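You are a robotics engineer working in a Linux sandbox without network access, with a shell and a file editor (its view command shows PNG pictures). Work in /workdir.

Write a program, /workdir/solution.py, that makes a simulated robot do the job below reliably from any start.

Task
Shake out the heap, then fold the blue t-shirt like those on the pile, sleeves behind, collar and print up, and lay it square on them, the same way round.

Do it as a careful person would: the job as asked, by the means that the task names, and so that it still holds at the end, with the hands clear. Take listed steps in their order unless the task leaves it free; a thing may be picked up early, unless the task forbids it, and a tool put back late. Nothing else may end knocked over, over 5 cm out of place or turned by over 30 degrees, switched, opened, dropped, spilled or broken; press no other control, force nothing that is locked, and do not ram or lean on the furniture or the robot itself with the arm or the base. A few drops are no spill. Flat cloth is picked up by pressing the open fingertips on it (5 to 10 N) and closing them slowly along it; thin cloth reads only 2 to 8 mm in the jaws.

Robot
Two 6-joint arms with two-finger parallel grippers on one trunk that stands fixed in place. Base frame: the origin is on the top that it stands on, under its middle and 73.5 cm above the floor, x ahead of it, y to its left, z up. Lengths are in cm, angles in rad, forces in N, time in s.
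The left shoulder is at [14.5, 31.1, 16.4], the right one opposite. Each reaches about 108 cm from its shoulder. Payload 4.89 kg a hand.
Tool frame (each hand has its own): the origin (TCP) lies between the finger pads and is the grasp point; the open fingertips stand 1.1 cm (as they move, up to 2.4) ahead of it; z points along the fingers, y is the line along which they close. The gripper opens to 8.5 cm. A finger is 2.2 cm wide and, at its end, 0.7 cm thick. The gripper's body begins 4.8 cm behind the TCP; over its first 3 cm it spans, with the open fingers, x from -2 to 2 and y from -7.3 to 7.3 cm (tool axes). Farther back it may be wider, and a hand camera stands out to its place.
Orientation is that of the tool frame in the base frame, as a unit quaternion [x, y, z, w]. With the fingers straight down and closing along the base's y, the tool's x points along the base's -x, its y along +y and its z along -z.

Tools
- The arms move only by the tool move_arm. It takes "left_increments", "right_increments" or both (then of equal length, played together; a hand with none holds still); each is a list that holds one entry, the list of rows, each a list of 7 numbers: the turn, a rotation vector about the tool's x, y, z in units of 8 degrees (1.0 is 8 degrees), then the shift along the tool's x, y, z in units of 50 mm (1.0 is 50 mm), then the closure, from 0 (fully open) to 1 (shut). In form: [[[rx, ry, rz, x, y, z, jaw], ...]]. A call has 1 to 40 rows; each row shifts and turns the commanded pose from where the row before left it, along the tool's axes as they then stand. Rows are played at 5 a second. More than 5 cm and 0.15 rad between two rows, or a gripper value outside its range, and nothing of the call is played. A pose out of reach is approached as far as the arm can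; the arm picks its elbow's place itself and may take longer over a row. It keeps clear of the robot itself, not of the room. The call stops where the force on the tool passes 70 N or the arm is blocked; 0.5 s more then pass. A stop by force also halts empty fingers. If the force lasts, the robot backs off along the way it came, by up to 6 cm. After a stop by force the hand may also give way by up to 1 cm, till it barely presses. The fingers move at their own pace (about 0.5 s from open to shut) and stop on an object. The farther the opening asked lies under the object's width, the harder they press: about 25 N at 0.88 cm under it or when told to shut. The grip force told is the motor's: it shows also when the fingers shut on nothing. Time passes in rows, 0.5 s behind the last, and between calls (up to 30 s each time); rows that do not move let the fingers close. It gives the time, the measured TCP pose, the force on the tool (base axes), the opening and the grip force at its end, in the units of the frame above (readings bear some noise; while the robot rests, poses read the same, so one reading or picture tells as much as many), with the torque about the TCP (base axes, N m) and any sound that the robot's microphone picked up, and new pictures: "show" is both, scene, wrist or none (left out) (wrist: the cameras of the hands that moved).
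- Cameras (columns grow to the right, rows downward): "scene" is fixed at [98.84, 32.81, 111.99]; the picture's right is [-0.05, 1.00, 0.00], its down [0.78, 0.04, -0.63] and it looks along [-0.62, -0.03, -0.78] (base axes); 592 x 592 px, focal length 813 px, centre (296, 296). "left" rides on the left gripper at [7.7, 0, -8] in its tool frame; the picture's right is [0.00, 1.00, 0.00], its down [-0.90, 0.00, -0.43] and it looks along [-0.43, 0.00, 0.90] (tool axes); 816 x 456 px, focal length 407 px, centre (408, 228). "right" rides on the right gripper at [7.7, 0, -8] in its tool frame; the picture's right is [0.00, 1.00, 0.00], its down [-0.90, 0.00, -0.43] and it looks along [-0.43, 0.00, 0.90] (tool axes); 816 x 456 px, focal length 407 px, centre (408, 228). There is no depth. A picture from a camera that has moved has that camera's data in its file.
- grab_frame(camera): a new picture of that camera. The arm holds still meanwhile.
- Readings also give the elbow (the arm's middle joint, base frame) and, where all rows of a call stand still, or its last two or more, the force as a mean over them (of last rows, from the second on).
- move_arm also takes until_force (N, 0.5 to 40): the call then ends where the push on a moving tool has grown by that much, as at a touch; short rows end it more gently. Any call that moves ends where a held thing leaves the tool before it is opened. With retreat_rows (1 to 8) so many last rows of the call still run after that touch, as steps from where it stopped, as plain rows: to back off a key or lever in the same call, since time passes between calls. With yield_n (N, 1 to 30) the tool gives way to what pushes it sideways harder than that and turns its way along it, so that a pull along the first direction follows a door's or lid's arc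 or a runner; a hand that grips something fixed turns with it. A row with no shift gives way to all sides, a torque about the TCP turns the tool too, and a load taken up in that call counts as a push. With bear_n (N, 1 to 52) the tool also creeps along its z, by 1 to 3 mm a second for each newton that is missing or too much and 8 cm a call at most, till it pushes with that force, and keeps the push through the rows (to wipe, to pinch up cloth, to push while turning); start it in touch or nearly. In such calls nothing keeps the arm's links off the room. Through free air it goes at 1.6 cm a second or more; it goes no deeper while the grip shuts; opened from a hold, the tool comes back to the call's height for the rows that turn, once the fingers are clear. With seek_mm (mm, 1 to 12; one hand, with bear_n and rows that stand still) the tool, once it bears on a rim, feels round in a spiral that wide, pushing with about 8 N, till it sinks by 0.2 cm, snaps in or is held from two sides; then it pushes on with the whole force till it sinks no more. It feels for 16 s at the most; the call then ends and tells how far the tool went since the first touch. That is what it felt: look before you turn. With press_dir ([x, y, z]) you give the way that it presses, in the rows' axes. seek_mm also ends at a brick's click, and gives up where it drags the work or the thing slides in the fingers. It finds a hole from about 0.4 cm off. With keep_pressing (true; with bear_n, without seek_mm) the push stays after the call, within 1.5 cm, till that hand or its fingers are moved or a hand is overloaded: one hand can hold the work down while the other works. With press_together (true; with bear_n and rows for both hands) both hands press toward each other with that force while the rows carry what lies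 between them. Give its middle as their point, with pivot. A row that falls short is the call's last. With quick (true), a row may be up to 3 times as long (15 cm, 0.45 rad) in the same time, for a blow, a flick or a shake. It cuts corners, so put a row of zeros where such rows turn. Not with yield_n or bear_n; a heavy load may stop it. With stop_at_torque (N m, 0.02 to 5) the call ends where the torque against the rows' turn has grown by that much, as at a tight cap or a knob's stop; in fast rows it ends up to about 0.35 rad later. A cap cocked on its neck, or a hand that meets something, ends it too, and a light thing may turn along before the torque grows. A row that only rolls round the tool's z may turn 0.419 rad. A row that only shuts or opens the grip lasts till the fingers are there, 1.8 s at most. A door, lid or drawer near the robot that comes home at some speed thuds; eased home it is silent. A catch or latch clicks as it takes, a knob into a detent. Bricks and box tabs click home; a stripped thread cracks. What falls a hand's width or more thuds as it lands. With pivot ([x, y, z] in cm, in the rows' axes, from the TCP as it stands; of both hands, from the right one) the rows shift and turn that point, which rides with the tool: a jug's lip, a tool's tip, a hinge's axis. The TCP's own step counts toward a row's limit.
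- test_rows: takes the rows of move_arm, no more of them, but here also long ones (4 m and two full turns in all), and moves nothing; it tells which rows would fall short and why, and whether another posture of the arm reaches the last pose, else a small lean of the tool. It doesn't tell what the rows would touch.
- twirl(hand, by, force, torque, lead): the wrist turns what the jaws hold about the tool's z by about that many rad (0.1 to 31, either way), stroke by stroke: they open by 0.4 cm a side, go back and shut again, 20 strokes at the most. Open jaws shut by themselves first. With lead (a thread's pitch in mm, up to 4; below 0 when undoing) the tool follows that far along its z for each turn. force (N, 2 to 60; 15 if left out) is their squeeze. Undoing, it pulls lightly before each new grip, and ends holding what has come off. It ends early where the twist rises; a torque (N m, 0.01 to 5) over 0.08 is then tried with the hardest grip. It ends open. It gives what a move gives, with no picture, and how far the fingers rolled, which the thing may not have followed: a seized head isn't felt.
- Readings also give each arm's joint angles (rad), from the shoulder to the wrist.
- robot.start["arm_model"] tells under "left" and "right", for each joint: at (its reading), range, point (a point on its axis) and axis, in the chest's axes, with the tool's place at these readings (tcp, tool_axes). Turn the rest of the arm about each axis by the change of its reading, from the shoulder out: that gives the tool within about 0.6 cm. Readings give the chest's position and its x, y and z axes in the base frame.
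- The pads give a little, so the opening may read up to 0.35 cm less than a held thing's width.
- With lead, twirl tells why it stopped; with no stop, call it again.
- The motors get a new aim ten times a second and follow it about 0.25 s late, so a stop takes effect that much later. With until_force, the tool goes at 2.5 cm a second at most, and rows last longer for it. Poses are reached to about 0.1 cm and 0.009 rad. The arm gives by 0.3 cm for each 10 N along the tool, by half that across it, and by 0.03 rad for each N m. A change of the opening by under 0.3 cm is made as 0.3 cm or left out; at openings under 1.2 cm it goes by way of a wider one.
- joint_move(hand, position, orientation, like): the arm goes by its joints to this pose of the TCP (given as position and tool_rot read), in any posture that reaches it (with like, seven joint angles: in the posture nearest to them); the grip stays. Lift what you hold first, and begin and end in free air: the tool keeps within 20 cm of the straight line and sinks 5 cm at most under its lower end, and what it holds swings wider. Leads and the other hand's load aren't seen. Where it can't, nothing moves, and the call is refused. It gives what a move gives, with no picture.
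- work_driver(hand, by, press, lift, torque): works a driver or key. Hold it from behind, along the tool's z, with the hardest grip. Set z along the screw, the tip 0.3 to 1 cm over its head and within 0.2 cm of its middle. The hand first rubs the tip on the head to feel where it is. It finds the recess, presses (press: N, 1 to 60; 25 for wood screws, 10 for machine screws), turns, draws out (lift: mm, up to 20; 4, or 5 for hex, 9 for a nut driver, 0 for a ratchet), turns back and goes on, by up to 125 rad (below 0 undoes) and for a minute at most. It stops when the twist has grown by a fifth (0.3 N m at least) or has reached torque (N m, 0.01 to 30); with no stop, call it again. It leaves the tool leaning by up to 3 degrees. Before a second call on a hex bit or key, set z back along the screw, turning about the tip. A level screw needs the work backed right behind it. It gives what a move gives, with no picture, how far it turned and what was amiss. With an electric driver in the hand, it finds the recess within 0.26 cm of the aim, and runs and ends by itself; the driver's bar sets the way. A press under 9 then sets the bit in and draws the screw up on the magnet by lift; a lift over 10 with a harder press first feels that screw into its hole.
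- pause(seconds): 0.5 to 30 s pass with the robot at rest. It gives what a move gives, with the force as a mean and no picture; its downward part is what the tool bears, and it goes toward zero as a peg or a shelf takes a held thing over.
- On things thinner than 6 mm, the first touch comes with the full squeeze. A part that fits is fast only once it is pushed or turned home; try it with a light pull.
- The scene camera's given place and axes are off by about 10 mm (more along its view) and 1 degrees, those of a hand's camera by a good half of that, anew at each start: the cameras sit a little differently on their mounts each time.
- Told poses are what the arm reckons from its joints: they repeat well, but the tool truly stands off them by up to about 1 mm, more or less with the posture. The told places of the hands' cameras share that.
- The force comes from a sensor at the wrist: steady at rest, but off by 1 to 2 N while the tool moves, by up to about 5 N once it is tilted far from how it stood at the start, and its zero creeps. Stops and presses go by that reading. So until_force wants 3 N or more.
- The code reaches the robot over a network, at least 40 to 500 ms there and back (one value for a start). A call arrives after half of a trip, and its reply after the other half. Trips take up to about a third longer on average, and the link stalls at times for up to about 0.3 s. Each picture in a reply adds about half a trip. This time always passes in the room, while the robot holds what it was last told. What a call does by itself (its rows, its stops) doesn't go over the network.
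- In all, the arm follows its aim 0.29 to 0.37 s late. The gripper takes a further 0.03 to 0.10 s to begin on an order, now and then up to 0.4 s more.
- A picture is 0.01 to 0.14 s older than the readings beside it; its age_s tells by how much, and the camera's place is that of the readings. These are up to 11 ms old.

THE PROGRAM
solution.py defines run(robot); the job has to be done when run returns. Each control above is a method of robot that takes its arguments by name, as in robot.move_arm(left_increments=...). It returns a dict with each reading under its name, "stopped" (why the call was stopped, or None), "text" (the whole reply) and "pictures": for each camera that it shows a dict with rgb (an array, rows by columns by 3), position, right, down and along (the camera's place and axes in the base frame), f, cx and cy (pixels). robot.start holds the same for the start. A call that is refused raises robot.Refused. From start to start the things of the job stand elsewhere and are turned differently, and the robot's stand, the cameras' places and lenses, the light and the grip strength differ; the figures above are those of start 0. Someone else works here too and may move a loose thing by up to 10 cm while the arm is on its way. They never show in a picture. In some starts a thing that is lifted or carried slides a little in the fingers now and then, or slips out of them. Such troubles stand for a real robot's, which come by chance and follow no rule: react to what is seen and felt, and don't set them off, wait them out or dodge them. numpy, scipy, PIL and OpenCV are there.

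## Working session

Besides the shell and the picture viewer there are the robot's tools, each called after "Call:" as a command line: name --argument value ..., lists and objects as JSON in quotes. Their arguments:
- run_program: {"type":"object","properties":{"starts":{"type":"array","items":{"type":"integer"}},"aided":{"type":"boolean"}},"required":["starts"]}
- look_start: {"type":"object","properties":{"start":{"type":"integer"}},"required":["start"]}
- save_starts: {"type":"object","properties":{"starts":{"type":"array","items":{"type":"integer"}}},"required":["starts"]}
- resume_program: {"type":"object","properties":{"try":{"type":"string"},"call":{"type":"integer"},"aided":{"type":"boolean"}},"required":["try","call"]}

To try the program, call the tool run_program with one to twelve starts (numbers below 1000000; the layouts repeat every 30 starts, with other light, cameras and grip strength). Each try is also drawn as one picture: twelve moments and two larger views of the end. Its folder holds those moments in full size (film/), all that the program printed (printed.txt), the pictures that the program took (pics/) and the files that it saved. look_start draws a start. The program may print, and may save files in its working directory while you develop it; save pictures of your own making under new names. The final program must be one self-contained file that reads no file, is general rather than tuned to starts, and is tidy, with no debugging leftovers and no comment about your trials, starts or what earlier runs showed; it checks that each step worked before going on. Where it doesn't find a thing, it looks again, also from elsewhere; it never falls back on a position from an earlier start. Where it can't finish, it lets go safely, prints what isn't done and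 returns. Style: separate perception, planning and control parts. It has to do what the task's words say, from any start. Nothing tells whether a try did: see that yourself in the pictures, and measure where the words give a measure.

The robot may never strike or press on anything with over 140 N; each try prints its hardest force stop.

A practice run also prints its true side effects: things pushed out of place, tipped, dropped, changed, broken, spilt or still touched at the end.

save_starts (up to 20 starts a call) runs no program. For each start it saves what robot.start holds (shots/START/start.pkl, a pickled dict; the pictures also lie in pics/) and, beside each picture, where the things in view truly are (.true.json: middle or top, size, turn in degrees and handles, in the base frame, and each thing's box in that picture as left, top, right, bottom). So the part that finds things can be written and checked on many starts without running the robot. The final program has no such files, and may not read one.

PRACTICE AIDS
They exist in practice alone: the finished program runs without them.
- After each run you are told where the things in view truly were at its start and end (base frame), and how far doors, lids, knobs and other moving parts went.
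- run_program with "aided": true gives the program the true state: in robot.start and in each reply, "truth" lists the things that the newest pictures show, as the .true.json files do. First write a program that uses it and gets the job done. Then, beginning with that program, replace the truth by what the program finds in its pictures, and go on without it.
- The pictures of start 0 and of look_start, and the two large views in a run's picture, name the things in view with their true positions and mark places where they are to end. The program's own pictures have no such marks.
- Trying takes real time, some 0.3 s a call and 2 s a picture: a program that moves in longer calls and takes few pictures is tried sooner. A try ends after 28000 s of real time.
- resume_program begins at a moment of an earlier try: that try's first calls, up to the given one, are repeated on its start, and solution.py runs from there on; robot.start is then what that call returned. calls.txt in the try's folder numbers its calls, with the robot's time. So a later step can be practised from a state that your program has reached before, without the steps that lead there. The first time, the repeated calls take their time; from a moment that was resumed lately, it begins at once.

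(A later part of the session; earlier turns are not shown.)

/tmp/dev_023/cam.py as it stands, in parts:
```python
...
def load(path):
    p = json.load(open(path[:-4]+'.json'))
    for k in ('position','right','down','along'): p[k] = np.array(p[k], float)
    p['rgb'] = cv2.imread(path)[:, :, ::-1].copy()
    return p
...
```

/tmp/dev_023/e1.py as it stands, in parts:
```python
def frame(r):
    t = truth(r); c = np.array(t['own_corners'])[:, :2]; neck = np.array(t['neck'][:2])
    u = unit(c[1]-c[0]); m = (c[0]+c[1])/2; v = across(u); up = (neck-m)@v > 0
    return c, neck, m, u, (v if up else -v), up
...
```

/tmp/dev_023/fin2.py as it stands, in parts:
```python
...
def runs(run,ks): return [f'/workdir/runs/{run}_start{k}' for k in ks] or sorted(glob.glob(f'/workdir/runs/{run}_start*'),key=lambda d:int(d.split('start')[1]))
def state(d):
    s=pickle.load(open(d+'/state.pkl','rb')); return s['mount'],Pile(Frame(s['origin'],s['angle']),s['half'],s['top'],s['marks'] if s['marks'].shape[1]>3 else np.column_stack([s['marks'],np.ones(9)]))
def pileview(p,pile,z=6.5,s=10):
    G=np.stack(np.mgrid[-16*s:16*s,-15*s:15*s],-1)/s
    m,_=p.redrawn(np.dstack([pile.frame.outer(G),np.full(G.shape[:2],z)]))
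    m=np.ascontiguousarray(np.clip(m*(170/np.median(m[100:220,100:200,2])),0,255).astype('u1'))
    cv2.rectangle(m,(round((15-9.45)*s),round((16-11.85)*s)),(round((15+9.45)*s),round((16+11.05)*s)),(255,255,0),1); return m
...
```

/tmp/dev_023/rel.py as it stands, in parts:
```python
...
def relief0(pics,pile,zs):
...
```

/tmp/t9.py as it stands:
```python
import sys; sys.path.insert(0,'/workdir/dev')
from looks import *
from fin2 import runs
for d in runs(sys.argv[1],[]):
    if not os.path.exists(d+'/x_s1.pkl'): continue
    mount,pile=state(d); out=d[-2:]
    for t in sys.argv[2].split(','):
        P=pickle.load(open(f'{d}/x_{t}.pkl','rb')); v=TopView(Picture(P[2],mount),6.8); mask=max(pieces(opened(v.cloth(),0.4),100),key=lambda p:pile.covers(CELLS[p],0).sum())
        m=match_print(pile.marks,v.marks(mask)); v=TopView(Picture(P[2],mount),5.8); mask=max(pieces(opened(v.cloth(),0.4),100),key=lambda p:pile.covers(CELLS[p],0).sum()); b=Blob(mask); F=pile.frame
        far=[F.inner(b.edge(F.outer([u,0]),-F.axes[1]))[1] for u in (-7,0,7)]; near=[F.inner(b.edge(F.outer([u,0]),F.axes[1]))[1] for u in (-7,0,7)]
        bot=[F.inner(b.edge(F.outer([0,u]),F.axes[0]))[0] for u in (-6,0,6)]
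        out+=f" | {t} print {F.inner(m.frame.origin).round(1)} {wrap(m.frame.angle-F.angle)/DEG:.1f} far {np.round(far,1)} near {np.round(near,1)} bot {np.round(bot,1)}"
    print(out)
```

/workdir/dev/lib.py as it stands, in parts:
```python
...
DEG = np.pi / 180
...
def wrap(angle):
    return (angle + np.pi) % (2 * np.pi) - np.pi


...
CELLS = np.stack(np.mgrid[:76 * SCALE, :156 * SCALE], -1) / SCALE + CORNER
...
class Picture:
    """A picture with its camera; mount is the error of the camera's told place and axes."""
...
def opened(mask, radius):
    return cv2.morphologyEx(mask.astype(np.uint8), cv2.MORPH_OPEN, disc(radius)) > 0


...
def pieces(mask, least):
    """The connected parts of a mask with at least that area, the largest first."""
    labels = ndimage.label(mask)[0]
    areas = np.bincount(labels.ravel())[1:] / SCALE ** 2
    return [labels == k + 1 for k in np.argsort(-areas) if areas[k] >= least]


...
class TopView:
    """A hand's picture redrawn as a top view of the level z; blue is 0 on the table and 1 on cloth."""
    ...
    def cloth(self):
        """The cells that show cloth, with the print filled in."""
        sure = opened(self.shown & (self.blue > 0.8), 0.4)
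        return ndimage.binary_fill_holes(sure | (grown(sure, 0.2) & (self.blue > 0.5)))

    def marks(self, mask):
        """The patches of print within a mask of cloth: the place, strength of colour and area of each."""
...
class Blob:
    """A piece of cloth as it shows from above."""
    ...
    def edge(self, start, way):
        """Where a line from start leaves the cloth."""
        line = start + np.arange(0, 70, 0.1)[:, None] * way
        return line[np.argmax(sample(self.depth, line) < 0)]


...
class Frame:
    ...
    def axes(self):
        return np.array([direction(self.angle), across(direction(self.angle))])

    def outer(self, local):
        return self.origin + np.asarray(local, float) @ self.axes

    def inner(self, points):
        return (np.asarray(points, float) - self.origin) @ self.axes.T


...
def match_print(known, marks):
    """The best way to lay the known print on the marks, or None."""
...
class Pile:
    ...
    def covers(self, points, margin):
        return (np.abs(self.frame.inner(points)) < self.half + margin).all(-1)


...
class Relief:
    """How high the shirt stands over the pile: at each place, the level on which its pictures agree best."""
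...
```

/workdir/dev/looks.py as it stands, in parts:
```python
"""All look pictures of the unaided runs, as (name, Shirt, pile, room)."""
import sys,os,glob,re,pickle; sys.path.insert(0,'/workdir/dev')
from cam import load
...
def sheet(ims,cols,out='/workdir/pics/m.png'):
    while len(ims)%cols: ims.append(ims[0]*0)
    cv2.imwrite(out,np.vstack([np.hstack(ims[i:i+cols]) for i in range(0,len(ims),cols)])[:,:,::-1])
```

```bash
cd /workdir && cat > dev/last.py <<'EOF'
#!/usr/bin/env python3
"""last.py run [starts]: top view, relief and oblique view of the last inspection"""
import sys,os,pickle,glob; sys.path.insert(0,'/workdir/dev')
from looks import *
from fin2 import runs,pileview
from rel import relief0
ims=[]
for d in runs(sys.argv[1],sys.argv[2:]):
    fs=sorted(glob.glob(d+'/x_s*.pkl'))
    if not fs: continue
    mount,pile=state(d); col=[]
    P=pickle.load(open(fs[-1],'rb')); pics=[Picture(x,mount) for x in P[:3]]
    m=pileview(pics[2],pile,6.0); t=d.split('start')[-1]+fs[-1][-6:-4]; cv2.putText(m,t,(4,16),0,0.6,(0,0,0),3);cv2.putText(m,t,(4,16),0,0.6,(255,255,255),1); col.append(m)
    h,s=relief0(pics,pile,np.arange(-1,11,0.25)); m=np.ascontiguousarray(cv2.applyColorMap(np.clip((h-2)*32,0,255).astype('u1'),cv2.COLORMAP_TURBO)[...,::-1])
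    cv2.rectangle(m,(round((15-9.45)*10),round((16-11.85)*10)),(round((15+9.45)*10),round((16+11.05)*10)),(255,255,255),1); col.append(m)
    o=P[3]['rgb'][110:350,228:588].astype('f4'); o=np.clip(o*170/np.median(o[90:130,140:220,2]),0,255).astype('u1'); col.append(cv2.resize(o,(300,200),interpolation=cv2.INTER_AREA))
    ims.append(np.vstack(col))
    v=TopView(pics[2],6.8); mask=max(pieces(opened(v.cloth(),0.4),100),key=lambda p:pile.covers(CELLS[p],0).sum())
    m=match_print(pile.marks,v.marks(mask)); v=TopView(pics[2],5.8); mask=max(pieces(opened(v.cloth(),0.4),100),key=lambda p:pile.covers(CELLS[p],0).sum()); b=Blob(mask); F=pile.frame
    far=[F.inner(b.edge(F.outer([u,0]),-F.axes[1]))[1] for u in (-7,0,7)]; near=[F.inner(b.edge(F.outer([u,0]),F.axes[1]))[1] for u in (-7,0,7)]
    bot=[F.inner(b.edge(F.outer([0,u]),F.axes[0]))[0] for u in (-6,0,6)]; top=[F.inner(b.edge(F.outer([0,u]),-F.axes[0]))[0] for u in (-7,0,7)]
    print(t,f"print {F.inner(m.frame.origin).round(1)} {wrap(m.frame.angle-F.angle)/DEG:.1f} far {np.round(far,1)} near {np.round(near,1)} bot {np.round(bot,1)} top {np.round(top,1)} hmax {Relief(pics,pile).heights.max()+pile.top:.1f}")
sheet(ims,6)
EOF
python3 dev/last.py 025 && ls -la pics/m.png
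```

```text
60s1 print [0.  1.2] 1.1 far [-10.1 -11.  -11.2] near [11.  10.9 10.7] bot [11.6 11.7 11.7] top [-10.5 -10.2 -10.4] hmax 7.7
61s1 print [-0.2  1. ] 0.0 far [-10.1 -10.9 -11.2] near [10.4 10.4 10.3] bot [12.3 12.  11.8] top [-10.  -10.1 -10.2] hmax 7.4
62s1 print [-0.3  1.4] -0.7 far [-10.2 -10.8 -10.6] near [10.9 10.6 10.5] bot [12.2 11.7 11.8] top [-10.6 -10.6 -12.2] hmax 7.4
63s0 print [-0.4  1.4] -1.4 far [ -9.8 -10.9 -11.3] near [10.9 10.7 10.5] bot [12.  11.9 11.7] top [-11.2 -10.7 -12.1] hmax 8.0
64s1 print [0.  1.2] 0.5 far [-10.5 -10.5 -10.4] near [10.4 10.2 10.1] bot [11.4 11.2 11.3] top [ -9.9 -10.  -11. ] hmax 7.6
65s1 print [-0.7  1.4] 0.4 far [-10.9 -11.  -11.4] near [10.6 10.6 10.6] bot [11.2 11.3 11.2] top [-10.9 -11.1 -11.8] hmax 7.4
66s3 print [-0.4  1.1] -0.7 far [-10.2 -10.9 -11. ] near [10.3 10.2 10.1] bot [11.1 11.1 11.1] top [-10.4 -10.3 -11.5] hmax 6.9
67s0 print [-0.1  1. ] 1.2 far [-10.7 -11.1 -11.1] near [10.8 10.8 10.8] bot [12.6 12.1 11.5] top [-10.2 -11.  -12. ] hmax 7.8
68s1 print [-1.   1.3] 0.2 far [-10.9 -11.5 -11.8] near [11.4 11.  10.8] bot [11.4 11.2 10.9] top [-10.8 -11.2 -12. ] hmax 8.3
74s1 print [-0.3  1. ] -0.7 far [-10.6 -10.7 -10.3] near [10.3 10.2 10.2] bot [11.  11.  11.2] top [-10.3 -10.5 -11.8] hmax 7.1
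80s3 print [-0.1  1.1] 2.4 far [-10.1 -11.2 -10.9] near [10.8 10.7 10.9] bot [12.3 12.  11.9] top [-10.9 -10.9 -11.2] hmax 7.6
87s1 print [-0.2  1. ] 3.5 far [ -9.  -10.8 -10.9] near [10.2 10.5 10.5] bot [11.2 11.7 11.3] top [-10.4 -10.5 -11.5] hmax 7.4
-rw-r--r-- 1 agent agent 3224489 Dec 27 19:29 pics/m.png
```

View /workdir/pics/m.png

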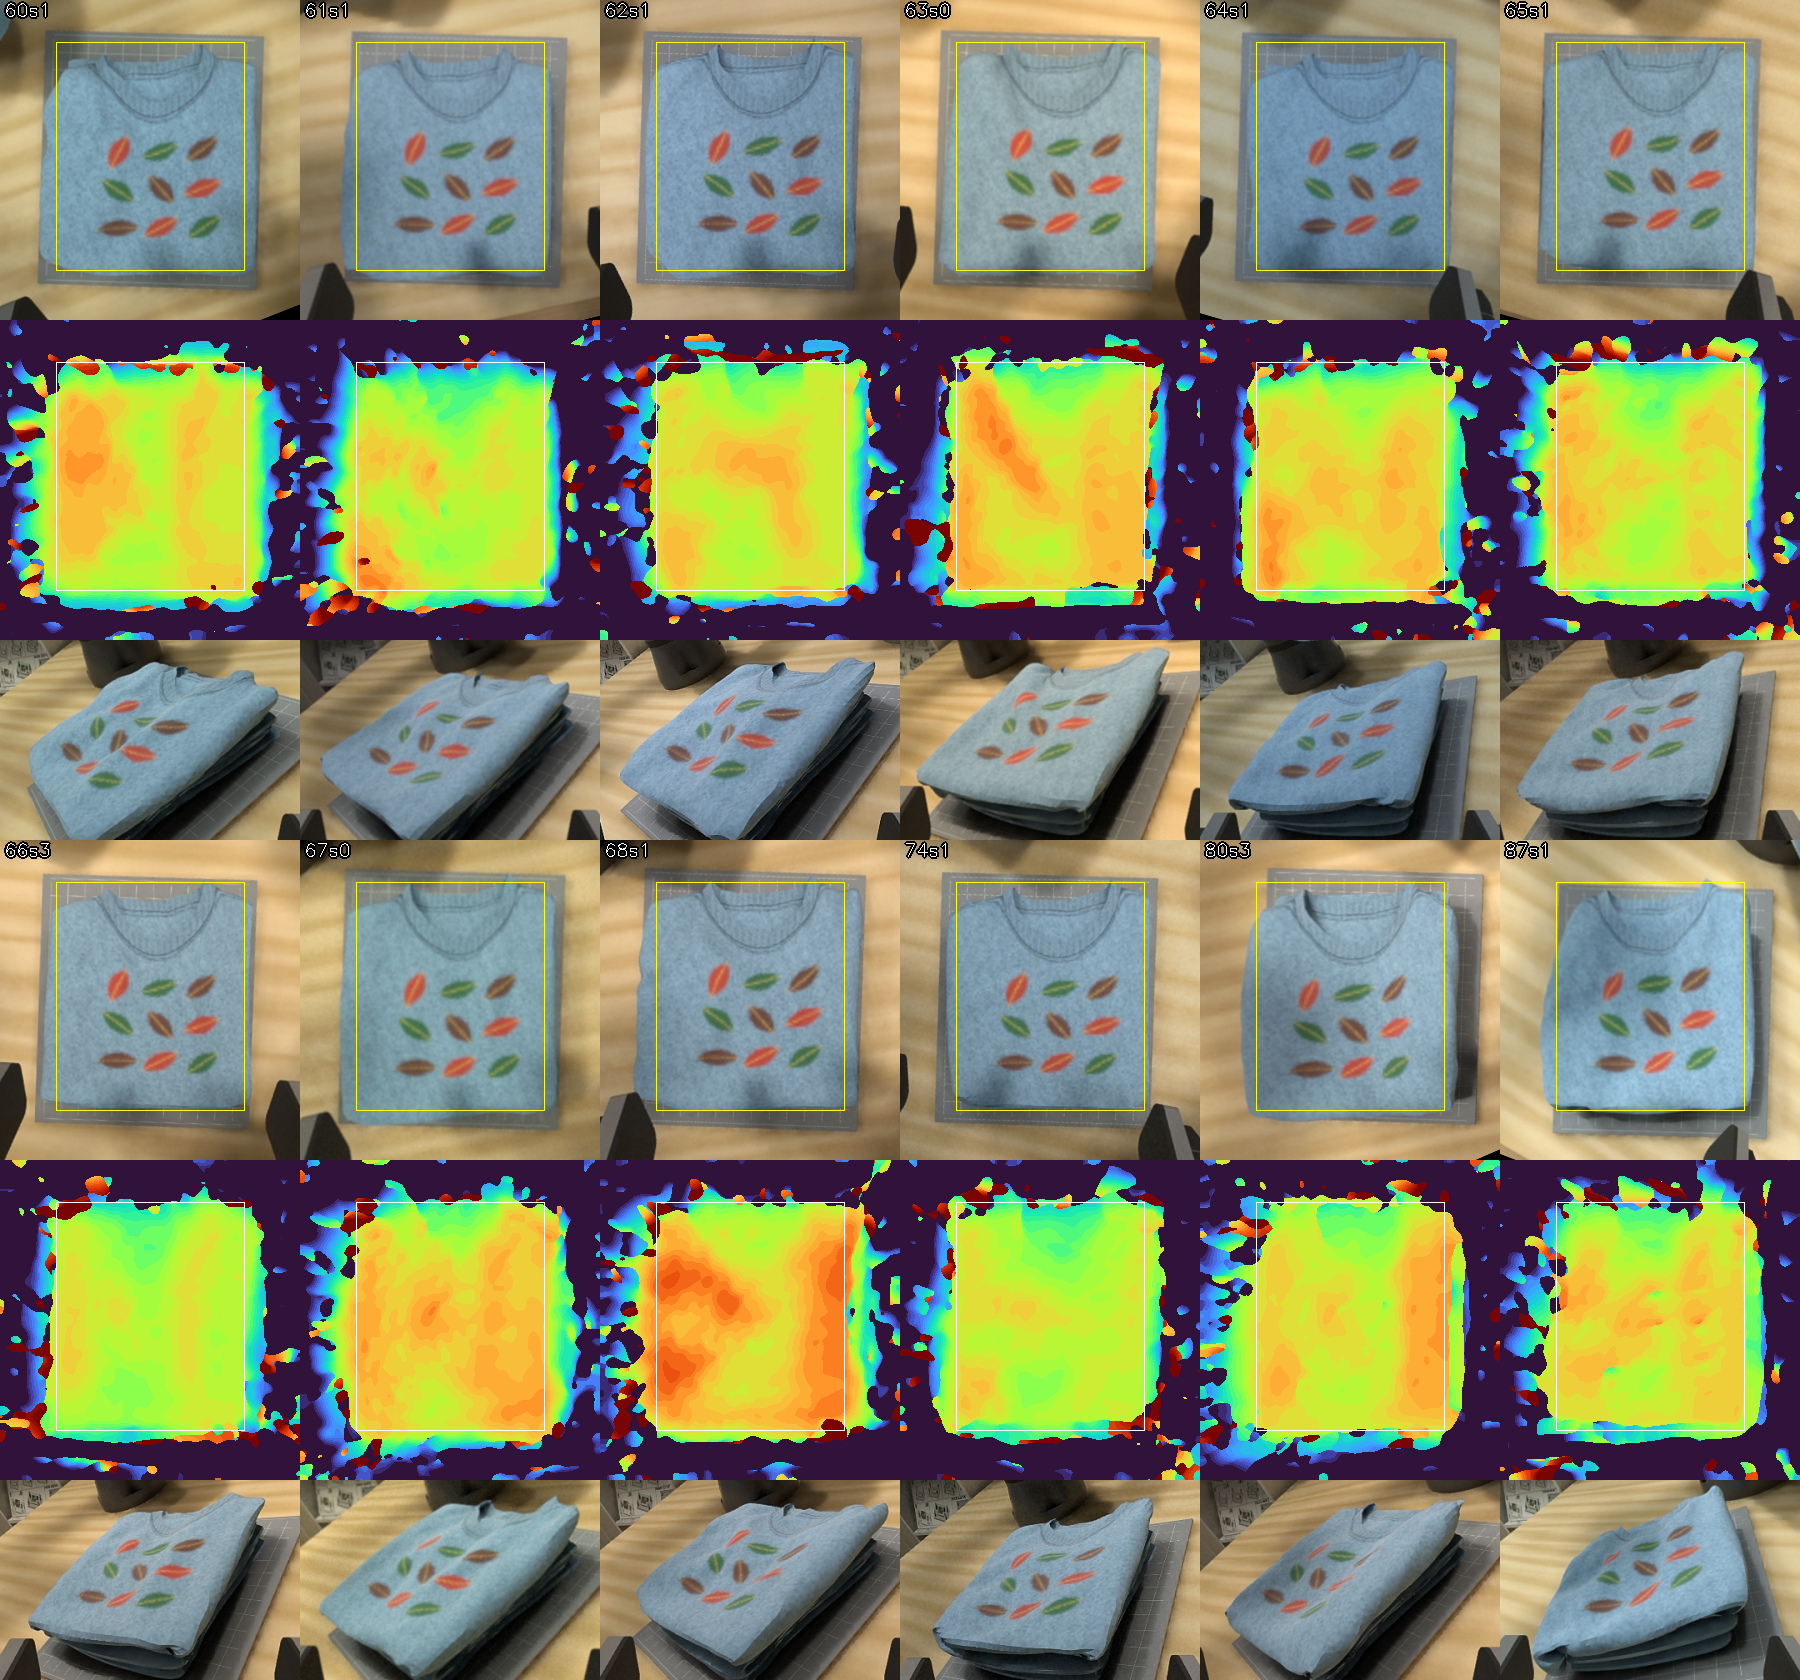

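```bash
cd /workdir && cat dev/x6.py; ls runs/024_start30 | head -40; ls runs/024_start30/pics | tail -5; f=$(ls runs/024_start30/pics/*.true.json | tail -1); python3 -c "
import json,sys
for x in json.load(open('$f')) if isinstance(json.load(open('$f')),list) else [json.load(open('$f'))]: print(json.dumps(x)[:900])"; python3 /tmp/t9.py 025 s0,s1
```

```text
VARIANTS = ['V0', 'V1', 'V2', 'arc', 'deep', 'over', 'drag']
def measure(job, tag, side):
    r = job.robot.grab_frame(camera='scene'); F = job.pile.frame
    t = [x for x in r.get('truth') or [] if x['name'] == 'blue t-shirt']
    if not t: r = job.robot.grab_frame(camera='left'); t = [x for x in r.get('truth') or [] if x['name'] == 'blue t-shirt']
    if not t: return log('LAY', tag, 'unseen')
    q = lambda k: (F.inner(np.array(t[0][k])[..., :2])*[1, side]).round(1).tolist()
    log('LAY', tag, dict(top=t[0]['top_z'], corners=q('corners'), own=q('own_corners'), neck=q('neck'), centre=q('centre')))
def fold_onto_pile(self, shirt):
    hold, span = self.take(stacking_holds(shirt, self.pile)); S = hold.stations; H = self.hands; F = self.pile.frame
    side = np.sign(F.inner(S[5].middle)[1]); span += 1; mid = F.inner(S[5].middle)[0]; base = S[2].angle
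    top = self.pile.top+0.8; tz = S[4].z; dx = self.pile.half[1]-9.2
    def st(x, z, skew=0, lean=0): return Station(F.outer([mid, side*(x+np.sign(x)*dx)]), z, base+side*skew*DEG, tuple(-lean*DEG*side*F.axes[1]))
    end = st(7.6, top+1, 1.5, 40)
    def plain(x, skew): return [st(x+15.2, tz+16, skew), st(x, tz, skew)]
    V = dict(V0=(plain(-9.6, -8), [end]), V1=(plain(-11.1, -4), [end]), V2=(plain(-12.6, -4), [end]),
             arc=(plain(-9.6, -8), [st(-3, top+17.5, -6, 5), st(2.9, top+13.5, -3, 15), st(6.8, top+7.5, 0, 28), end]),
             deep=([st(5.6, tz+16, -8), st(-13.6, tz-4, -8)], [end]),
             over=(plain(-9.6, -8), [st(10.4, top+3, 1.5, 30), st(7.6, top+3, 1.5, 40), end]),
             drag=([st(14, top+35, -4), st(14, top+25, -4), st(-9.6, tz, -4)], [end]))
    k = int(abs(self.mount[0])*1e5) % 7
    order = VARIANTS[k:]+VARIANTS[:k]
    H.carry(S[1:3], span, rest=10)
    for n, name in enumerate(order):
        out, back = V[name]
        try:
            H.carry(out, span, rest=2, pace=GENTLE, drape=F.axes[1])
            H.carry(back, span, pace=GENTLE); measure(self, f'{n} {name}', side)
        except NoWay as e: log('LAY', n, name, 'NOWAY', e)
        if n < len(order)-1:
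            H.carry([st(1, top+9), st(-2, top+28), S[2]], span, rest=8, pace=dict(step=3.5, turn=0.12))
    self.laid = Laid('stacked', np.array([H.pose(h).point[:2] for h in HANDS])); H.let_go(); measure(self, '7 released', side)
Job.fold_onto_pile = fold_onto_pile
def smooth_down(job):
    job.inspect(); pile = job.pile; side = np.sign(pile.frame.inner(job.laid.ends.mean(0))[1])
    for inside in (3, 0.8):
        for down in (5.5, -2.5):
            with suppress(Setback):
                job.hands.pat(*job.one_hand([Grip(at(pile.frame.outer([down, -side*(pile.half[1]-inside)]), pile.top), pile.frame.angle+np.pi/2, 30*DEG, 6.5)]))
    job.inspect(); measure(job, '8 patted', side)
Job.smooth_down = smooth_down
MOST_STEPS = 9
60 | s0 print [-0.   1.2] 0.7 far [-10.1 -10.8 -11.3] near [11.  10.9 10.7] bot [11.7 11.7 11.7] | s1 print [0.  1.2] 1.1 far [-10.1 -11.  -11.2] near [11.  10.9 10.7] bot [11.6 11.7 11.7]
61 | s0 print [-0.   1.1] 0.6 far [-10.1 -11.1 -11.2] near [10.4 10.4 10.5] bot [12.5 12.1 11.8] | s1 print [-0.2  1. ] 0.0 far [-10.1 -10.9 -11.2] near [10.4 10.4 10.3] bot [12.3 12.  11.8]
62 | s0 print [-0.3  1.4] -0.7 far [-10.2 -10.8 -10.6] near [10.9 10.7 10.7] bot [12.4 11.9 11.8] | s1 print [-0.3  1.4] -0.7 far [-10.2 -10.8 -10.6] near [10.9 10.6 10.5] bot [12.2 11.7 11.8]
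64 | s0 print [-0.   1.2] 0.3 far [-10.5 -10.4 -10.4] near [10.4 10.2 10.1] bot [11.4 11.2 11.1] | s1 print [0.  1.2] 0.5 far [-10.5 -10.5 -10.4] near [10.4 10.2 10.1] bot [11.4 11.2 11.3]
65 | s0 print [-0.6  1.4] 0.4 far [-10.8 -11.  -11.4] near [10.6 10.6 10.6] bot [11.2 11.3 11.2] | s1 print [-0.7  1.4] 0.4 far [-10.9 -11.  -11.4] near [10.6 10.6 10.6] bot [11.2 11.3 11.2]
66 | s0 print [-0.4  0.6] -0.0 far [-10.4 -11.1 -11.4] near [9.9 9.8 9.9] bot [11.1 10.9 11.1] | s1 print [-0.5  0.5] -0.6 far [-10.8 -11.3 -11.6] near [9.7 9.7 9.9] bot [11.1 10.9 11.1]
68 | s0 print [-0.9  1.4] 0.6 far [-10.7 -11.3 -11.7] near [11.4 11.  11. ] bot [11.5 11.4 10.9] | s1 print [-1.   1.3] 0.2 far [-10.9 -11.5 -11.8] near [11.4 11.  10.8] bot [11.4 11.2 10.9]
74 | s0 print [-0.3  1.1] -1.0 far [-10.6 -10.7 -10.5] near [10.5 10.2 10.2] bot [10.9 11.1 11.2] | s1 print [-0.3  1. ] -0.7 far [-10.6 -10.7 -10.3] near [10.3 10.2 10.2] bot [11.  11.  11.2]
80 | s0 print [0.7 0.9] 6.4 far [ -8.8 -11.6 -11.3] near [10.2 10.9 11. ] bot [13.5 12.6 12.2] | s1 print [0.7 0.9] 6.3 far [ -8.7 -11.6 -11.1] near [10.2 10.8 11. ] bot [13.5 12.6 12.2]
87 | s0 print [-0.2  1. ] 3.6 far [ -9.2 -10.7 -11.2] near [10.2 10.5 10.5] bot [11.4 11.5 11.3] | s1 print [-0.2  1. ] 3.5 far [ -9.  -10.8 -10.9] near [10.2 10.5 10.5] bot [11.2 11.7 11.3]ls: cannot access 'runs/024_start30': No such file or directory
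ls: cannot access 'runs/024_start30/pics': No such file or directory
ls: cannot access 'runs/024_start30/pics/*.true.json': No such file or directory
Traceback (most recent call last):
  File "<string>", line 3, in <module>
    for x in json.load(open('')) if isinstance(json.load(open('')),list) else [json.load(open(''))]: print(json.dumps(x)[:900])
                                                         ~~~~^^^^
FileNotFoundError: [Errno 2] No such file or directory: ''
```

```bash
cd /workdir && cat /tmp/t11.py /tmp/t13.py; cat dev/fin2.py dev/looks.py; ls runs/025_start60 runs/025_start60/pics | head -60
```

```text
import sys; sys.path.insert(0,'/workdir/dev')
from rel import *
ims=[]
for run,t in [a.split(':') for a in sys.argv[1:]]:
  for d in runs(run,[]):
    if not os.path.exists(f'{d}/x_{t}.pkl'): continue
    mount,pile=state(d); P=pickle.load(open(f'{d}/x_{t}.pkl','rb')); pics=[Picture(x,mount) for x in P[:3]]
    v=TopView(pics[2],7.0); mask=max(pieces(opened(v.cloth(),0.4),100),key=lambda p:pile.covers(CELLS[p],0).sum())
    m=match_print(pile.marks,v.marks(mask)); F=pile.frame
    h,s=relief0(pics,pile,np.arange(-1,11,0.2))
    im=np.full((150,330,3),255,'u1'); S=12
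    X=lambda y:int(165+y*S); Y=lambda z:int(145-(z-2)*16)
    cv2.rectangle(im,(X(-9.45),Y(pile.top)),(X(9.45),150),(200,200,200),-1)
    for y in range(-12,13,2): cv2.line(im,(X(y),0),(X(y),4 if y else 12),(0,0,0))
    for z in (6,8,10): cv2.line(im,(0,Y(z)),(330,Y(z)),(230,230,230))
    for u,c in ((-6,(255,0,0)),(-1,(0,160,0)),(4,(0,0,255)),(7.5,(0,0,0))):
        r=int((u+16)*10)
        for j in range(15,285):
            if s[r,j]>0.4: cv2.circle(im,(X(j/10-15),Y(h[r,j])),1,c,-1)
    if m:
        y=F.inner(m.frame.origin)[1]; cv2.line(im,(X(y),20),(X(y),150),(255,0,255))
    cv2.putText(im,run+'.'+d[-2:],(4,22),0,0.5,(0,0,0),1); ims.append(im)
sheet(ims,4)
import sys,re,glob; import numpy as np
rows={}
for d in sorted(glob.glob(f'/workdir/runs/{sys.argv[1]}_start*')):
    for l in open(d+'/log.txt'):
        if l.startswith('LAY'):
            p=l.split(None,3)
            rows.setdefault(p[2],[]).append((d[-2:],p[1],eval(p[3]) if p[3].startswith('{') else p[3].strip()))
for v,rs in rows.items():
    print(v)
    for k,n,r in rs:
        if isinstance(r,str): print('  ',k,n,r); continue
        c=np.array(r['corners']); far=c[np.argsort(c[:,1])[:2]]; near=c[np.argsort(c[:,1])[2:]]; far=far[np.argsort(far[:,0])]; near=near[np.argsort(near[:,0])]
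        o=np.array(r['own'])
        print('  ',k,n,'top',r['top'],'far',far[:,1],'near',near[:,1],'ends',far[:,0],near[:,0],'hem',o[:2,1],'tips',o[2:,1],'neck',r['neck'])
#!/usr/bin/env python3
"""fin2.py out run [starts]: the end on the pile in the pile's frame (true outline in yellow), and the oblique view"""
import sys,os,glob,json,pickle; sys.path.insert(0,os.path.dirname(__file__))
from cam import load
from lib import *
def runs(run,ks): return [f'/workdir/runs/{run}_start{k}' for k in ks] or sorted(glob.glob(f'/workdir/runs/{run}_start*'),key=lambda d:int(d.split('start')[1]))
def state(d):
    s=pickle.load(open(d+'/state.pkl','rb')); return s['mount'],Pile(Frame(s['origin'],s['angle']),s['half'],s['top'],s['marks'] if s['marks'].shape[1]>3 else np.column_stack([s['marks'],np.ones(9)]))
def pileview(p,pile,z=6.5,s=10):
    G=np.stack(np.mgrid[-16*s:16*s,-15*s:15*s],-1)/s
    m,_=p.redrawn(np.dstack([pile.frame.outer(G),np.full(G.shape[:2],z)]))
    m=np.ascontiguousarray(np.clip(m*(170/np.median(m[100:220,100:200,2])),0,255).astype('u1'))
    cv2.rectangle(m,(round((15-9.45)*s),round((16-11.85)*s)),(round((15+9.45)*s),round((16+11.05)*s)),(255,255,0),1); return m
if __name__=='__main__':
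    out,run=sys.argv[1:3]; ims=[]
    for d in runs(run,sys.argv[3:]):
        if not os.path.exists(d+'/state.pkl'): continue
        mount,pile=state(d); fs=sorted(glob.glob(d+'/pics/*_left.png')); fs=fs[:-2] if os.environ.get('B') and 'CRASH' not in open(d+'/printed.txt').read() else fs; m=pileview(Picture(load(fs[-2]),mount),pile); k=d.split('start')[1]
        cv2.putText(m,k,(4,16),0,0.6,(0,0,0),3);cv2.putText(m,k,(4,16),0,0.6,(255,255,255),1)
        o=load(fs[-1])['rgb'][110:350,228:588].astype('f4'); o=np.clip(o*170/np.median(o[90:130,140:220,2]),0,255).astype('u1'); ims.append(np.vstack([m,cv2.resize(o,(300,200),interpolation=cv2.INTER_AREA)]))
    c=min(6,len(ims))
    while len(ims)%c: ims.append(ims[0]*0)
    cv2.imwrite(out,np.vstack([np.hstack(ims[i:i+c]) for i in range(0,len(ims),c)])[:,:,::-1])
"""All look pictures of the unaided runs, as (name, Shirt, pile, room)."""
import sys,os,glob,re,pickle; sys.path.insert(0,'/workdir/dev')
from cam import load
from lib import *
from fin2 import state
def looks(runs):
    for d in sorted(sum([glob.glob(f'/workdir/runs/{r}_start*') if '_' not in r else [f'/workdir/runs/{r}'] for r in runs],[])):
        if not os.path.exists(d+'/state.pkl'): continue
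        mount,pile=state(d); fs=[f for f in sorted(glob.glob(d+'/pics/*.png')) if not os.path.basename(f).startswith('000')]
        L=open(d+'/log.txt').read(); m=re.search(r'front=([0-9.]+), left=([0-9.]+)',L); room=Room(float(m[1]),float(m[2]),-24); n=-1
        for l in L.split('\n'):
            if 'grab_frame' in l and l.startswith('#'): n+=1
            if l.startswith('SEE'):
                v=TopView(Picture(load(fs[n]),mount),0.6)
                yield d.split('/')[-1].replace('_start','.')[1:]+'.'+l.split()[1], find_shirt(v,pile,room), pile, room
def px(p): return (int((p[1]-CORNER[1])*SCALE), int((p[0]-CORNER[0])*SCALE))
def draw(shirt):
    return np.ascontiguousarray(np.clip(shirt.view.rgb*(170/np.median(shirt.view.rgb[shirt.mask][:, 2])), 0, 255).astype(np.uint8))
def tile(m,shirt,name,w=225):
    c=int(np.clip(px(shirt.centre)[0],160,620)); m=cv2.resize(m[50:330,c-160:c+160],(w,w*7//8),interpolation=cv2.INTER_AREA)
    cv2.putText(m,name,(3,13),0,0.42,(0,0,0),3);cv2.putText(m,name,(3,13),0,0.42,(255,255,255),1); return m
def sheet(ims,cols,out='/workdir/pics/m.png'):
    while len(ims)%cols: ims.append(ims[0]*0)
    cv2.imwrite(out,np.vstack([np.hstack(ims[i:i+cols]) for i in range(0,len(ims),cols)])[:,:,::-1])
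runs/025_start60:
calls.txt
film
film.png
log.txt
pics
printed.txt
see01.png
see02.png
see03.png
see04.png
see05.png
solution.py
state.pkl
x_s0.pkl
x_s1.pkl

runs/025_start60/pics:
000_left.json
000_left.png
000_right.json
000_right.png
000_scene.json
000_scene.png
002_left.json
002_left.png
004_left.json
004_left.png
007_left.json
007_left.png
009_left.json
009_left.png
012_left.json
012_left.png
014_left.json
014_left.png
017_left.json
017_left.png
019_left.json
019_left.png
038_left.json
038_left.png
040_left.json
040_left.png
051_scene.json
051_scene.png
057_left.json
057_left.png
059_left.json
059_left.png
070_scene.json
070_scene.png
075_left.json
075_left.png
078_left.json
078_left.png
090_left.json
090_left.png
093_left.json
093_left.png
```

```bash
cd /workdir && python3 /tmp/t13.py 024; ls shots | head -3; f=$(ls shots/*/pics/*scene.true.json | head -1); cat $f | head -c 2500; python3 /tmp/t11.py 025:s0 && ls -la pics/m.png
```

```text
V1
   34 0 top 9.1 far [ -8.6 -10.9] near [8.4 8.2] ends [-10.6   6.9] [-11.2  10.2] hem [-0.8  2.9] tips [-3.7  1.1] neck [-11.9, 0.7]
   37 3 top 8.2 far [ -9.1 -10.1] near [7.6 8.4] ends [-12.    9.2] [-11.6  10.8] hem [-3.3  2.2] tips [-5.1  1.4] neck [-11.3, 1.2]
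   39 0 top 9.8 far [-10.9  -7.8] near [7.2 8.4] ends [-8.6  8.3] [-11.7  10.8] hem [-2.7  3.4] tips [-4.5  0.8] neck [-11.4, 0.3]
   40 5 top 8.8 far [-8.3 -9.3] near [7.9 8.5] ends [-11.4   8.9] [-11.1  10. ] hem [0.4 2.5] tips [-3.2  2.6] neck [-11.8, 1.5]
   41 3 top 9.1 far [-11. -10.] near [8.5 7.6] ends [-10.6   9.1] [-11.1  10.3] hem [-0.5  2.4] tips [-2.   1.7] neck [-11.8, -0.1]
   50 6 top 8.4 far [-10.9 -12.7] near [ 6.2 10.2] ends [-7.4 12.7] [-12.2   9. ] hem [-4.6  3.8] tips [-3.5 -4.2] neck [-10.5, 0.7]
   55 3 top 8.8 far [-9.  -8.6] near [8.4 8. ] ends [-11.9   8.9] [-11.1  10.7] hem [-2.6  1.9] tips [-4.4  1.4] neck [-11.7, 0.9]
   57 6 top 7.8 far [-11.4 -10.9] near [8.4 8. ] ends [-8.7 11. ] [-10.4   9.9] hem [0.1 0.4] tips [-5.  -1.3] neck [-11.0, -0.6]
   58 2 top 7.9 far [-10.4 -10.6] near [7.9 8.5] ends [-10.9   8.5] [-11.8  10.4] hem [-4.1  1.8] tips [-4.6  1.4] neck [-12.2, 0.9]
   59 5 top 9.5 far [-10.2  -9.4] near [8.4 8.5] ends [-10.6   9.3] [-11.2   9.6] hem [0.2 2.8] tips [-3.1  1.5] neck [-11.7, 0.4]
V2
   34 1 top 8.8 far [-10.4 -11. ] near [8.2 8.2] ends [-10.5   7.4] [-11.   10.2] hem [-2.4  2.6] tips [-5. -0.] neck [-12.0, 0.8]
   37 4 top 8.0 far [ -9.1 -10.9] near [7.3 8.6] ends [-12.1   9.1] [-11.6  10.6] hem [-3.9  2. ] tips [-5.2 -0.2] neck [-11.2, 0.8]
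   39 1 top 8.0 far [-11.2 -10.2] near [7.4 8.2] ends [-10.2   9.4] [-11.8  10.7] hem [-4.7  3.4] tips [-4.7 -1.2] neck [-11.8, 0.9]
   40 6 top 8.3 far [-10.3 -10.4] near [7.8 8.6] ends [-10.8   8.3] [-11.2  10. ] hem [-1.6  2.3] tips [-3.5  0.5] neck [-12.0, 1.7]
   41 4 top 7.8 far [-11.5 -11.7] near [8.5 7.6] ends [-10.2   9. ] [-10.7  10.2] hem [-1.5  2.4] tips [-1.9 -0.4] neck [-11.7, -0.1]
   50 0 top 7.6 far [-10.8 -11.4] near [8.6 9.4] ends [-8.2 12.2] [-10.7  10.5] hem [-5.1  3.9] tips [-3.3 -1.5] neck [-10.7, -0.2]
   55 4 top 7.9 far [-10.1 -10.3] near [8.4 7.8] ends [-11.5   8.6] [-10.9  10.7] hem [-3.8  1.7] tips [-4.6 -0. ] neck [-11.7, 0.8]
   57 0 top 7.8 far [-11.  -10.9] near [6.9 8.3] ends [-9.1 10.3] [-11.5  10.2] hem [-2.1  4.6] tips [-3.6 -2.4] neck [-11.4, -0.8]
   58 3 top 8.0 far [-10.7 -11.5] near [8.  8.1] ends [-10.6   8.3] [-11.7  10.7] hem [-5.   1.8] tips [-4.9 -0.3] neck [-12.3, 1.0]
   59 6 top 8.1 far [-11.2 -11.8] near [8.5 8.3] ends [-10.4   8.8] [-11.    9.9] hem [-1.   2.8] tips [-5.2 -1. ] neck [-11.8, 0.5]
arc
   34 2 top 9.0 far [-6.9 -9. ] near [9.4 8.5] ends [-11.1   6.5] [-9.6 10.1] hem [1.4 8.2] tips [3.3 3.2] neck [-12.0, 4.8]
   37 5 top 8.3 far [-8.  -9.8] near [7.2 8.7] ends [-10.4   7.7] [-11.5  10.8] hem [0.1 5.4] tips [1.4 3.1] neck [-10.9, 3.7]
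   39 2 top 9.7 far [-7.6 -7.2] near [8.2 8.4] ends [-11.5   7.6] [-10.9  10.8] hem [0.5 6.4] tips [3.3 3.6] neck [-11.5, 4.6]
   40 0 top 8.2 far [-8.2 -9. ] near [ 8.2 10.9] ends [-10.7   8.7] [-11.3   8.8] hem [1.6 6.5] tips [3.8 3.2] neck [-11.5, 3.0]
   41 5 top 8.8 far [ -9.2 -10.2] near [8.4 7.5] ends [-10.9   7.7] [-10.6  10.4] hem [2.  4.7] tips [3.4 2.2] neck [-11.8, 1.5]
   50 1 top 8.3 far [ -9.4 -11.5] near [9.2 9. ] ends [-7.9 11.1] [-10.6  10.4] hem [-2.2  7.7] tips [5.2 0.6] neck [-11.1, 2.2]
   55 5 top 8.8 far [-8.3 -8.3] near [8.4 8.6] ends [-11.6   8. ] [-11.   10.6] hem [1.3 6. ] tips [4.4 3. ] neck [-11.5, 3.3]
   57 1 top 9.3 far [-8.7 -8.1] near [ 8.2 10.3] ends [-9.  10.8] [-10.7   9.4] hem [1.4 5.5] tips [1.6 2.5] neck [-11.2, 1.6]
   58 4 top 8.2 far [-7.3 -9.2] near [8.  9.9] ends [-11.5   7.5] [-11.6   9.6] hem [-0.8  6.5] tips [3.3 3.7] neck [-12.3, 3.8]
   59 0 top 9.2 far [-8.  -6.5] near [ 8.8 10.9] ends [-9.9  9.7] [-10.9   9.7] hem [1.5 6.6] tips [3.6 3.7] neck [-11.5, 2.0]
deep
   34 3 top 10.0 far [-8.8 -9.9] near [7.9 8.4] ends [-10.5   5.6] [-11.3  10.1] hem [0.5 2.6] tips [-4.3  3.2] neck [-11.8, 0.6]
   37 6 top 8.8 far [-7.4 -9.5] near [8.2 8.8] ends [-11.9   8. ] [-10.2  10.6] hem [-0.1  1.7] tips [-5.1  3. ] neck [-11.3, 1.1]
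   39 3 top 9.0 far [-9.2 -6.4] near [7.  8.3] ends [-11.1   8.9] [-11.8  10.4] hem [0.8 3.3] tips [-4.3  3.7] neck [-11.6, 0.9]
   40 1 top 8.4 far [-8.2 -8.9] near [8.  8.4] ends [-11.2   9.5] [-11.3  10.1] hem [1.3 2.6] tips [-4.4  3.9] neck [-11.6, 1.2]
   41 6 top 8.8 far [-10.4 -10.1] near [8.7 7.4] ends [-11.1   7.7] [-10.5  10.3] hem [1.7 2.5] tips [-3.4  2.1] neck [-11.9, 0.3]
   50 2 top 7.9 far [-10.3 -11.3] near [8.4 8.7] ends [-8.6 11.8] [-11.1  10. ] hem [-1.5  4.8] tips [-3.6  0.3] neck [-11.2, 0.4]
   55 6 top 9.2 far [-9.  -7.1] near [8.4 7.8] ends [-11.    8.5] [-10.9  10.9] hem [0.8 1.5] tips [-4.5  3. ] neck [-11.6, 1.0]
   57 2 top 9.2 far [ -9.2 -10.3] near [7.4 8.5] ends [-9.8 10.4] [-11.3   9.9] hem [0.4 3.5] tips [-4.9  1.8] neck [-11.1, -0.5]
   58 5 top 8.1 far [-8.4 -9. ] near [7.8 8.2] ends [-11.6   8. ] [-11.8  10.7] hem [-1.   1.7] tips [-4.6  3.8] neck [-12.4, 1.4]
   59 1 top 9.4 far [-9.3 -7.8] near [8.7 8.4] ends [-10.2   9.3] [-10.8  10.7] hem [0.9 3.5] tips [-5.4  3.5] neck [-11.4, 0.4]
over
   34 4 top 9.5 far [-6.7 -8.5] near [8.4 8.5] ends [-11.2   6.4] [-10.8  10. ] hem [2.  5.5] tips [-0.6  3.3] neck [-12.2, 3.7]
   37 0 top 9.6 far [-3.7 -8.4] near [7.7 9.6] ends [-11.9   7.3] [-11.9   9.9] hem [-1.1  5.7] tips [-1.   2.1] neck [-11.0, 3.7]
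   39 4 top 9.4 far [-8.1 -6.3] near [8.1 9.5] ends [-11.    7.7] [-10.8  10. ] hem [1.3 7.9] tips [-0.2  3.5] neck [-11.7, 4.2]
   40 2 top 8.5 far [-7.1 -7.6] near [8.  9.4] ends [-11.5   8.8] [-11.2  10.1] hem [1.8 6. ] tips [-0.1  4.5] neck [-11.9, 4.4]
   41 0 top 9.8 far [-7.7 -6. ] near [8.1 9.5] ends [-9.9  7.8] [-11.1   9.8] hem [2.3 7. ] tips [0.9 3.2] neck [-11.5, 2.5]
   50 3 top 8.3 far [-10.1 -10.4] near [8.5 9.5] ends [-7.5 11.8] [-10.8   9.7] hem [-1.3  8.2] tips [ 0.5 -0.3] neck [-10.9, 2.3]
   55 0 top 9.8 far [-6.2 -6.8] near [8.2 9. ] ends [-11.9   8.2] [-11.3  10. ] hem [0.6 5.9] tips [0.3 1.6] neck [-11.7, 3.7]
   57 3 top 8.4 far [ -8.8 -10.1] near [8.3 8.3] ends [-8.7 10.2] [-10.7  10.1] hem [1.5 4.4] tips [-1.2  1.8] neck [-11.0, 1.7]
   58 6 top 8.3 far [-7.  -8.8] near [7.8 9.3] ends [-11.8   7.4] [-11.6  10. ] hem [-0.2  4.6] tips [-0.7  4. ] neck [-12.8, 3.3]
   59 2 top 9.5 far [-7.  -7.4] near [8.8 8.4] ends [-11.    8.4] [-10.7  10.4] hem [2.2 6.3] tips [-1.6  4.1] neck [-11.6, 3.6]
drag
   34 5 top 8.7 far [-6.  -5.9] near [7.8 8.5] ends [-12.1   9. ] [-11.    9.9] hem [3.9 2.4] tips [-3.8  9.4] neck [-11.6, 0.8]
   37 1 top 8.5 far [-6.1 -5.8] near [7.6 8.5] ends [-12.2   9.8] [-11.8  10.8] hem [2.2 2.4] tips [-4.2  8.8] neck [-11.0, 0.9]
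   39 5 top 8.0 far [-5.7 -6. ] near [7.6 8.3] ends [-12.2  10. ] [-11.1  10.4] hem [4.6 3.6] tips [-3.4 10.1] neck [-11.6, 1.6]
   40 3 top 8.5 far [-5.5 -5.8] near [7.9 8.4] ends [-12.1   9.9] [-11.3  10. ] hem [5.5 2.8] tips [-1.6  9.8] neck [-12.0, 2.3]
   41 1 top 8.7 far [-6.9 -6.3] near [8.2 8. ] ends [-11.8   9.6] [-11.2  10.3] hem [4.  2.9] tips [-1.2  9.9] neck [-11.5, -0.0]
   50 4 top 8.7 far [-8.5 -8.2] near [ 8.8 10.1] ends [-9.2 12.6] [-10.5   8.8] hem [1.4 5.4] tips [-2.2  5.1] neck [-10.6, 0.5]
   55 1 top 8.2 far [-6.6 -6.6] near [7.8 8.1] ends [-11.6   9.6] [-11.6  10.7] hem [3.6 2.6] tips [-3.5  8.9] neck [-11.6, 1.0]
   57 4 top 9.4 far [-7.6 -5.5] near [7.7 8.3] ends [-10.2  11.9] [-11.1   9.9] hem [3.8 2. ] tips [-4.2  8.1] neck [-10.9, -0.2]
   58 0 top 8.0 far [-6.3 -6.6] near [8.1 8.7] ends [-11.9  10. ] [-11.9  10.4] hem [1.5 2. ] tips [-2.5  9.4] neck [-12.0, 0.5]
   59 3 top 8.9 far [-6.6 -5.9] near [8.7 8. ] ends [-11.8   9.9] [-10.8  10.4] hem [5.1 2.7] tips [-4.9  9.8] neck [-11.7, 0.2]
V0
   34 6 top 8.9 far [-8.8 -7.9] near [7.8 8.6] ends [-10.9   8.7] [-11.    9.9] hem [1.3 2. ] tips [-3.6  3.2] neck [-12.0, 0.8]
   37 2 top 8.5 far [-7.5 -9.5] near [7.5 8.6] ends [-12.6   8.4] [-11.6  10.7] hem [-0.8  2. ] tips [-5.1  3. ] neck [-11.2, 1.0]
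   39 6 top 8.1 far [-8.7 -7.3] near [6.9 8.6] ends [-11.3   9.7] [-11.5  10.3] hem [0.8 3.4] tips [-4.1  3.9] neck [-11.5, 1.4]
   40 4 top 9.2 far [-7.5 -8.7] near [7.9 8.5] ends [-11.5   8.7] [-11.2  10. ] hem [2.1 2.6] tips [-3.3  4.1] neck [-11.9, 1.7]
   41 2 top 8.7 far [-10.8  -8.4] near [8.3 7.7] ends [-10.5   9.4] [-11.   10.4] hem [1.2 2.6] tips [-1.9  3. ] neck [-11.6, -0.1]
   50 5 top 8.0 far [-10.  -10.7] near [ 8.9 10. ] ends [-8.1 12.2] [-10.3   8.9] hem [-2.   4.2] tips [-2.9 -0.7] neck [-10.5, 0.7]
   55 2 top 8.7 far [-9.3 -7.3] near [7.8 8.2] ends [-10.7   9.3] [-11.6  10.8] hem [-0.1  1.8] tips [-3.7  3.4] neck [-11.5, 0.6]
   57 5 top 9.7 far [-10.1  -9.6] near [7.7 8.2] ends [-9.5 10.7] [-10.9   9.6] hem [2.6 1.4] tips [-4.2  1.1] neck [-11.1, -0.1]
   58 1 top 8.0 far [ -8.7 -10.2] near [7.9 8.6] ends [-11.5   8. ] [-11.9  10.5] hem [-2.4  1.7] tips [-2.   3.5] neck [-12.2, 0.8]
   59 4 top 9.6 far [-9.2 -8.1] near [8.7 8.5] ends [-11.    9.4] [-10.7   9.7] hem [2.3 2.8] tips [-3.2  2.9] neck [-11.7, 0.3]
released
   34 7 top 8.4 far [-9.4 -8.6] near [9.2 8.7] ends [-11.    8.4] [-10.7   9.3] hem [1.2 2. ] tips [-3.7  3.2] neck [-12.0, 0.8]
   37 7 top 8.5 far [-9.  -9.7] near [8.4 9.1] ends [-10.5   7.9] [-11.2  10.1] hem [-0.1  1.7] tips [-5.1  2.9] neck [-11.4, 1.0]
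   39 7 top 8.2 far [-9.2 -7.8] near [9.4 8.2] ends [-11.4   9.6] [-10.2  10.2] hem [0.8 3.5] tips [-4.2  3.9] neck [-11.5, 1.3]
   40 7 top 7.9 far [-10.6  -9.8] near [9.4 8.9] ends [-10.9   9.1] [-10.5   9.8] hem [-1.6  2.3] tips [-3.7  0.5] neck [-12.0, 1.8]
   41 7 top 8.7 far [-10.5 -10.2] near [8.8 8.4] ends [-11.1   7.6] [-10.6   9.7] hem [1.7 2.5] tips [-3.5  2. ] neck [-11.9, 0.2]
   50 7 top 9.0 far [-10.9 -12.7] near [9.4 9.9] ends [-7.4 12.7] [-9.4  8.6] hem [-4.6  3.6] tips [-3.5 -4.3] neck [-10.3, 0.4]
   55 7 top 9.2 far [-9.3 -7.4] near [9.5 8.7] ends [-11.    8.4] [-10.5  10. ] hem [0.8 1.6] tips [-4.6  3. ] neck [-11.7, 1.0]
   57 7 top 8.0 far [-11.7  -9.5] near [8.1 8.3] ends [-8.8 12.2] [-10.3   9.4] hem [0.1 0.4] tips [-5.1 -1.3] neck [-11.0, -0.7]
   58 7 top 8.6 far [-7.  -8.8] near [11.1 10.3] ends [-11.8   7.4] [-10.7  10. ] hem [-0.2  4.7] tips [-0.8  4. ] neck [-13.0, 3.4]
   59 7 top 8.0 far [-11.1 -11.9] near [9.2 7.7] ends [-10.7   8.5] [-10.4  10. ] hem [-0.9  3. ] tips [-5.1 -0.9] neck [-12.0, 0.6]
patted
   34 8 top 8.1 far [-9.9 -9.2] near [9.2 8.5] ends [-10.9   8.1] [-10.6   9.5] hem [1.2 2. ] tips [-3.8  3.2] neck [-12.2, 0.6]
   37 8 top 7.8 far [ -9.7 -10. ] near [8.4 9.1] ends [-10.4   7.7] [-11.2  10.1] hem [-0.1  1.8] tips [-5.   2.9] neck [-11.4, 0.9]
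   39 8 top 8.0 far [-9.8 -8.2] near [9.3 8.7] ends [-11.2   9.4] [-10.2   9.5] hem [0.7 3.5] tips [-4.3  3.9] neck [-11.6, 0.8]
   40 8 top 7.5 far [-11.1 -10.2] near [9.4 8.8] ends [-10.8   9. ] [-10.5   9.8] hem [-1.9  2.3] tips [-3.8  0.4] neck [-11.9, 1.5]
   41 8 top 7.8 far [-10.7 -10.7] near [8.7 8.2] ends [-11.1   7.1] [-10.6   9.7] hem [1.7 2.4] tips [-3.5  2.1] neck [-11.9, 0.0]
   50 8 top 9.0 far [-10.9 -13.1] near [9.4 9.9] ends [-7.3 12.7] [-9.5  8.6] hem [-4.7  3.5] tips [-3.6 -4.3] neck [-10.4, 0.2]
   55 8 top 8.6 far [-9. -8.] near [9.3 7.8] ends [-11.7   8.1] [-10.5  10.5] hem [0.7 1.6] tips [-4.6  3. ] neck [-11.7, 0.6]
   57 8 top 8.1 far [-11.8  -9.8] near [8.1 8.3] ends [-8.8 12.1] [-10.3   9.3] hem [0.1 0.4] tips [-5.2 -1.4] neck [-10.9, -0.9]
   58 8 top 8.6 far [-7.5 -9.2] near [11.4 10.2] ends [-11.6   6.9] [-10.7  10. ] hem [-0.3  4.7] tips [-0.9  4. ] neck [-13.0, 3.2]
   59 8 top 7.3 far [-11.4 -12.2] near [9.2 7.7] ends [-10.7   8.3] [-10.4   9.9] hem [-1.  3.] tips [-5.1 -0.9] neck [-11.9, 0.4]
0
1
10
{"time_s": 0.0, "things": [{"name": "blue t-shirt", "centre": [25.3, 23.1, 3.0], "corners": [[34.1, 24.5, 0.9], [25.4, 33.9, 1.1], [13.9, 19.1, 0.8], [23.5, 13.6, 0.3]], "top_z": 9.8, "own_corners": [[24.5, 30.2, 0.2], [25.1, 24.7, 0.1], [15.1, 19.5, 0.1], [32.8, 29.1, 0.1]], "lies_open": 0.2, "neck": [22.6, 14.5, 0.4], "box": [199, 313, 323, 418]}, {"name": "folded blue t-shirt", "centre": [29.4, -18.4, 3.7], "size": [18.9, 22.9, 2.1], "yaw": 68.0, "tilt": 0, "foot_top_z": [2.7, 4.8], "box": [0, 312, 40, 436]}]}-rw-r--r-- 1 agent agent 41432 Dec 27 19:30 pics/m.png
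```

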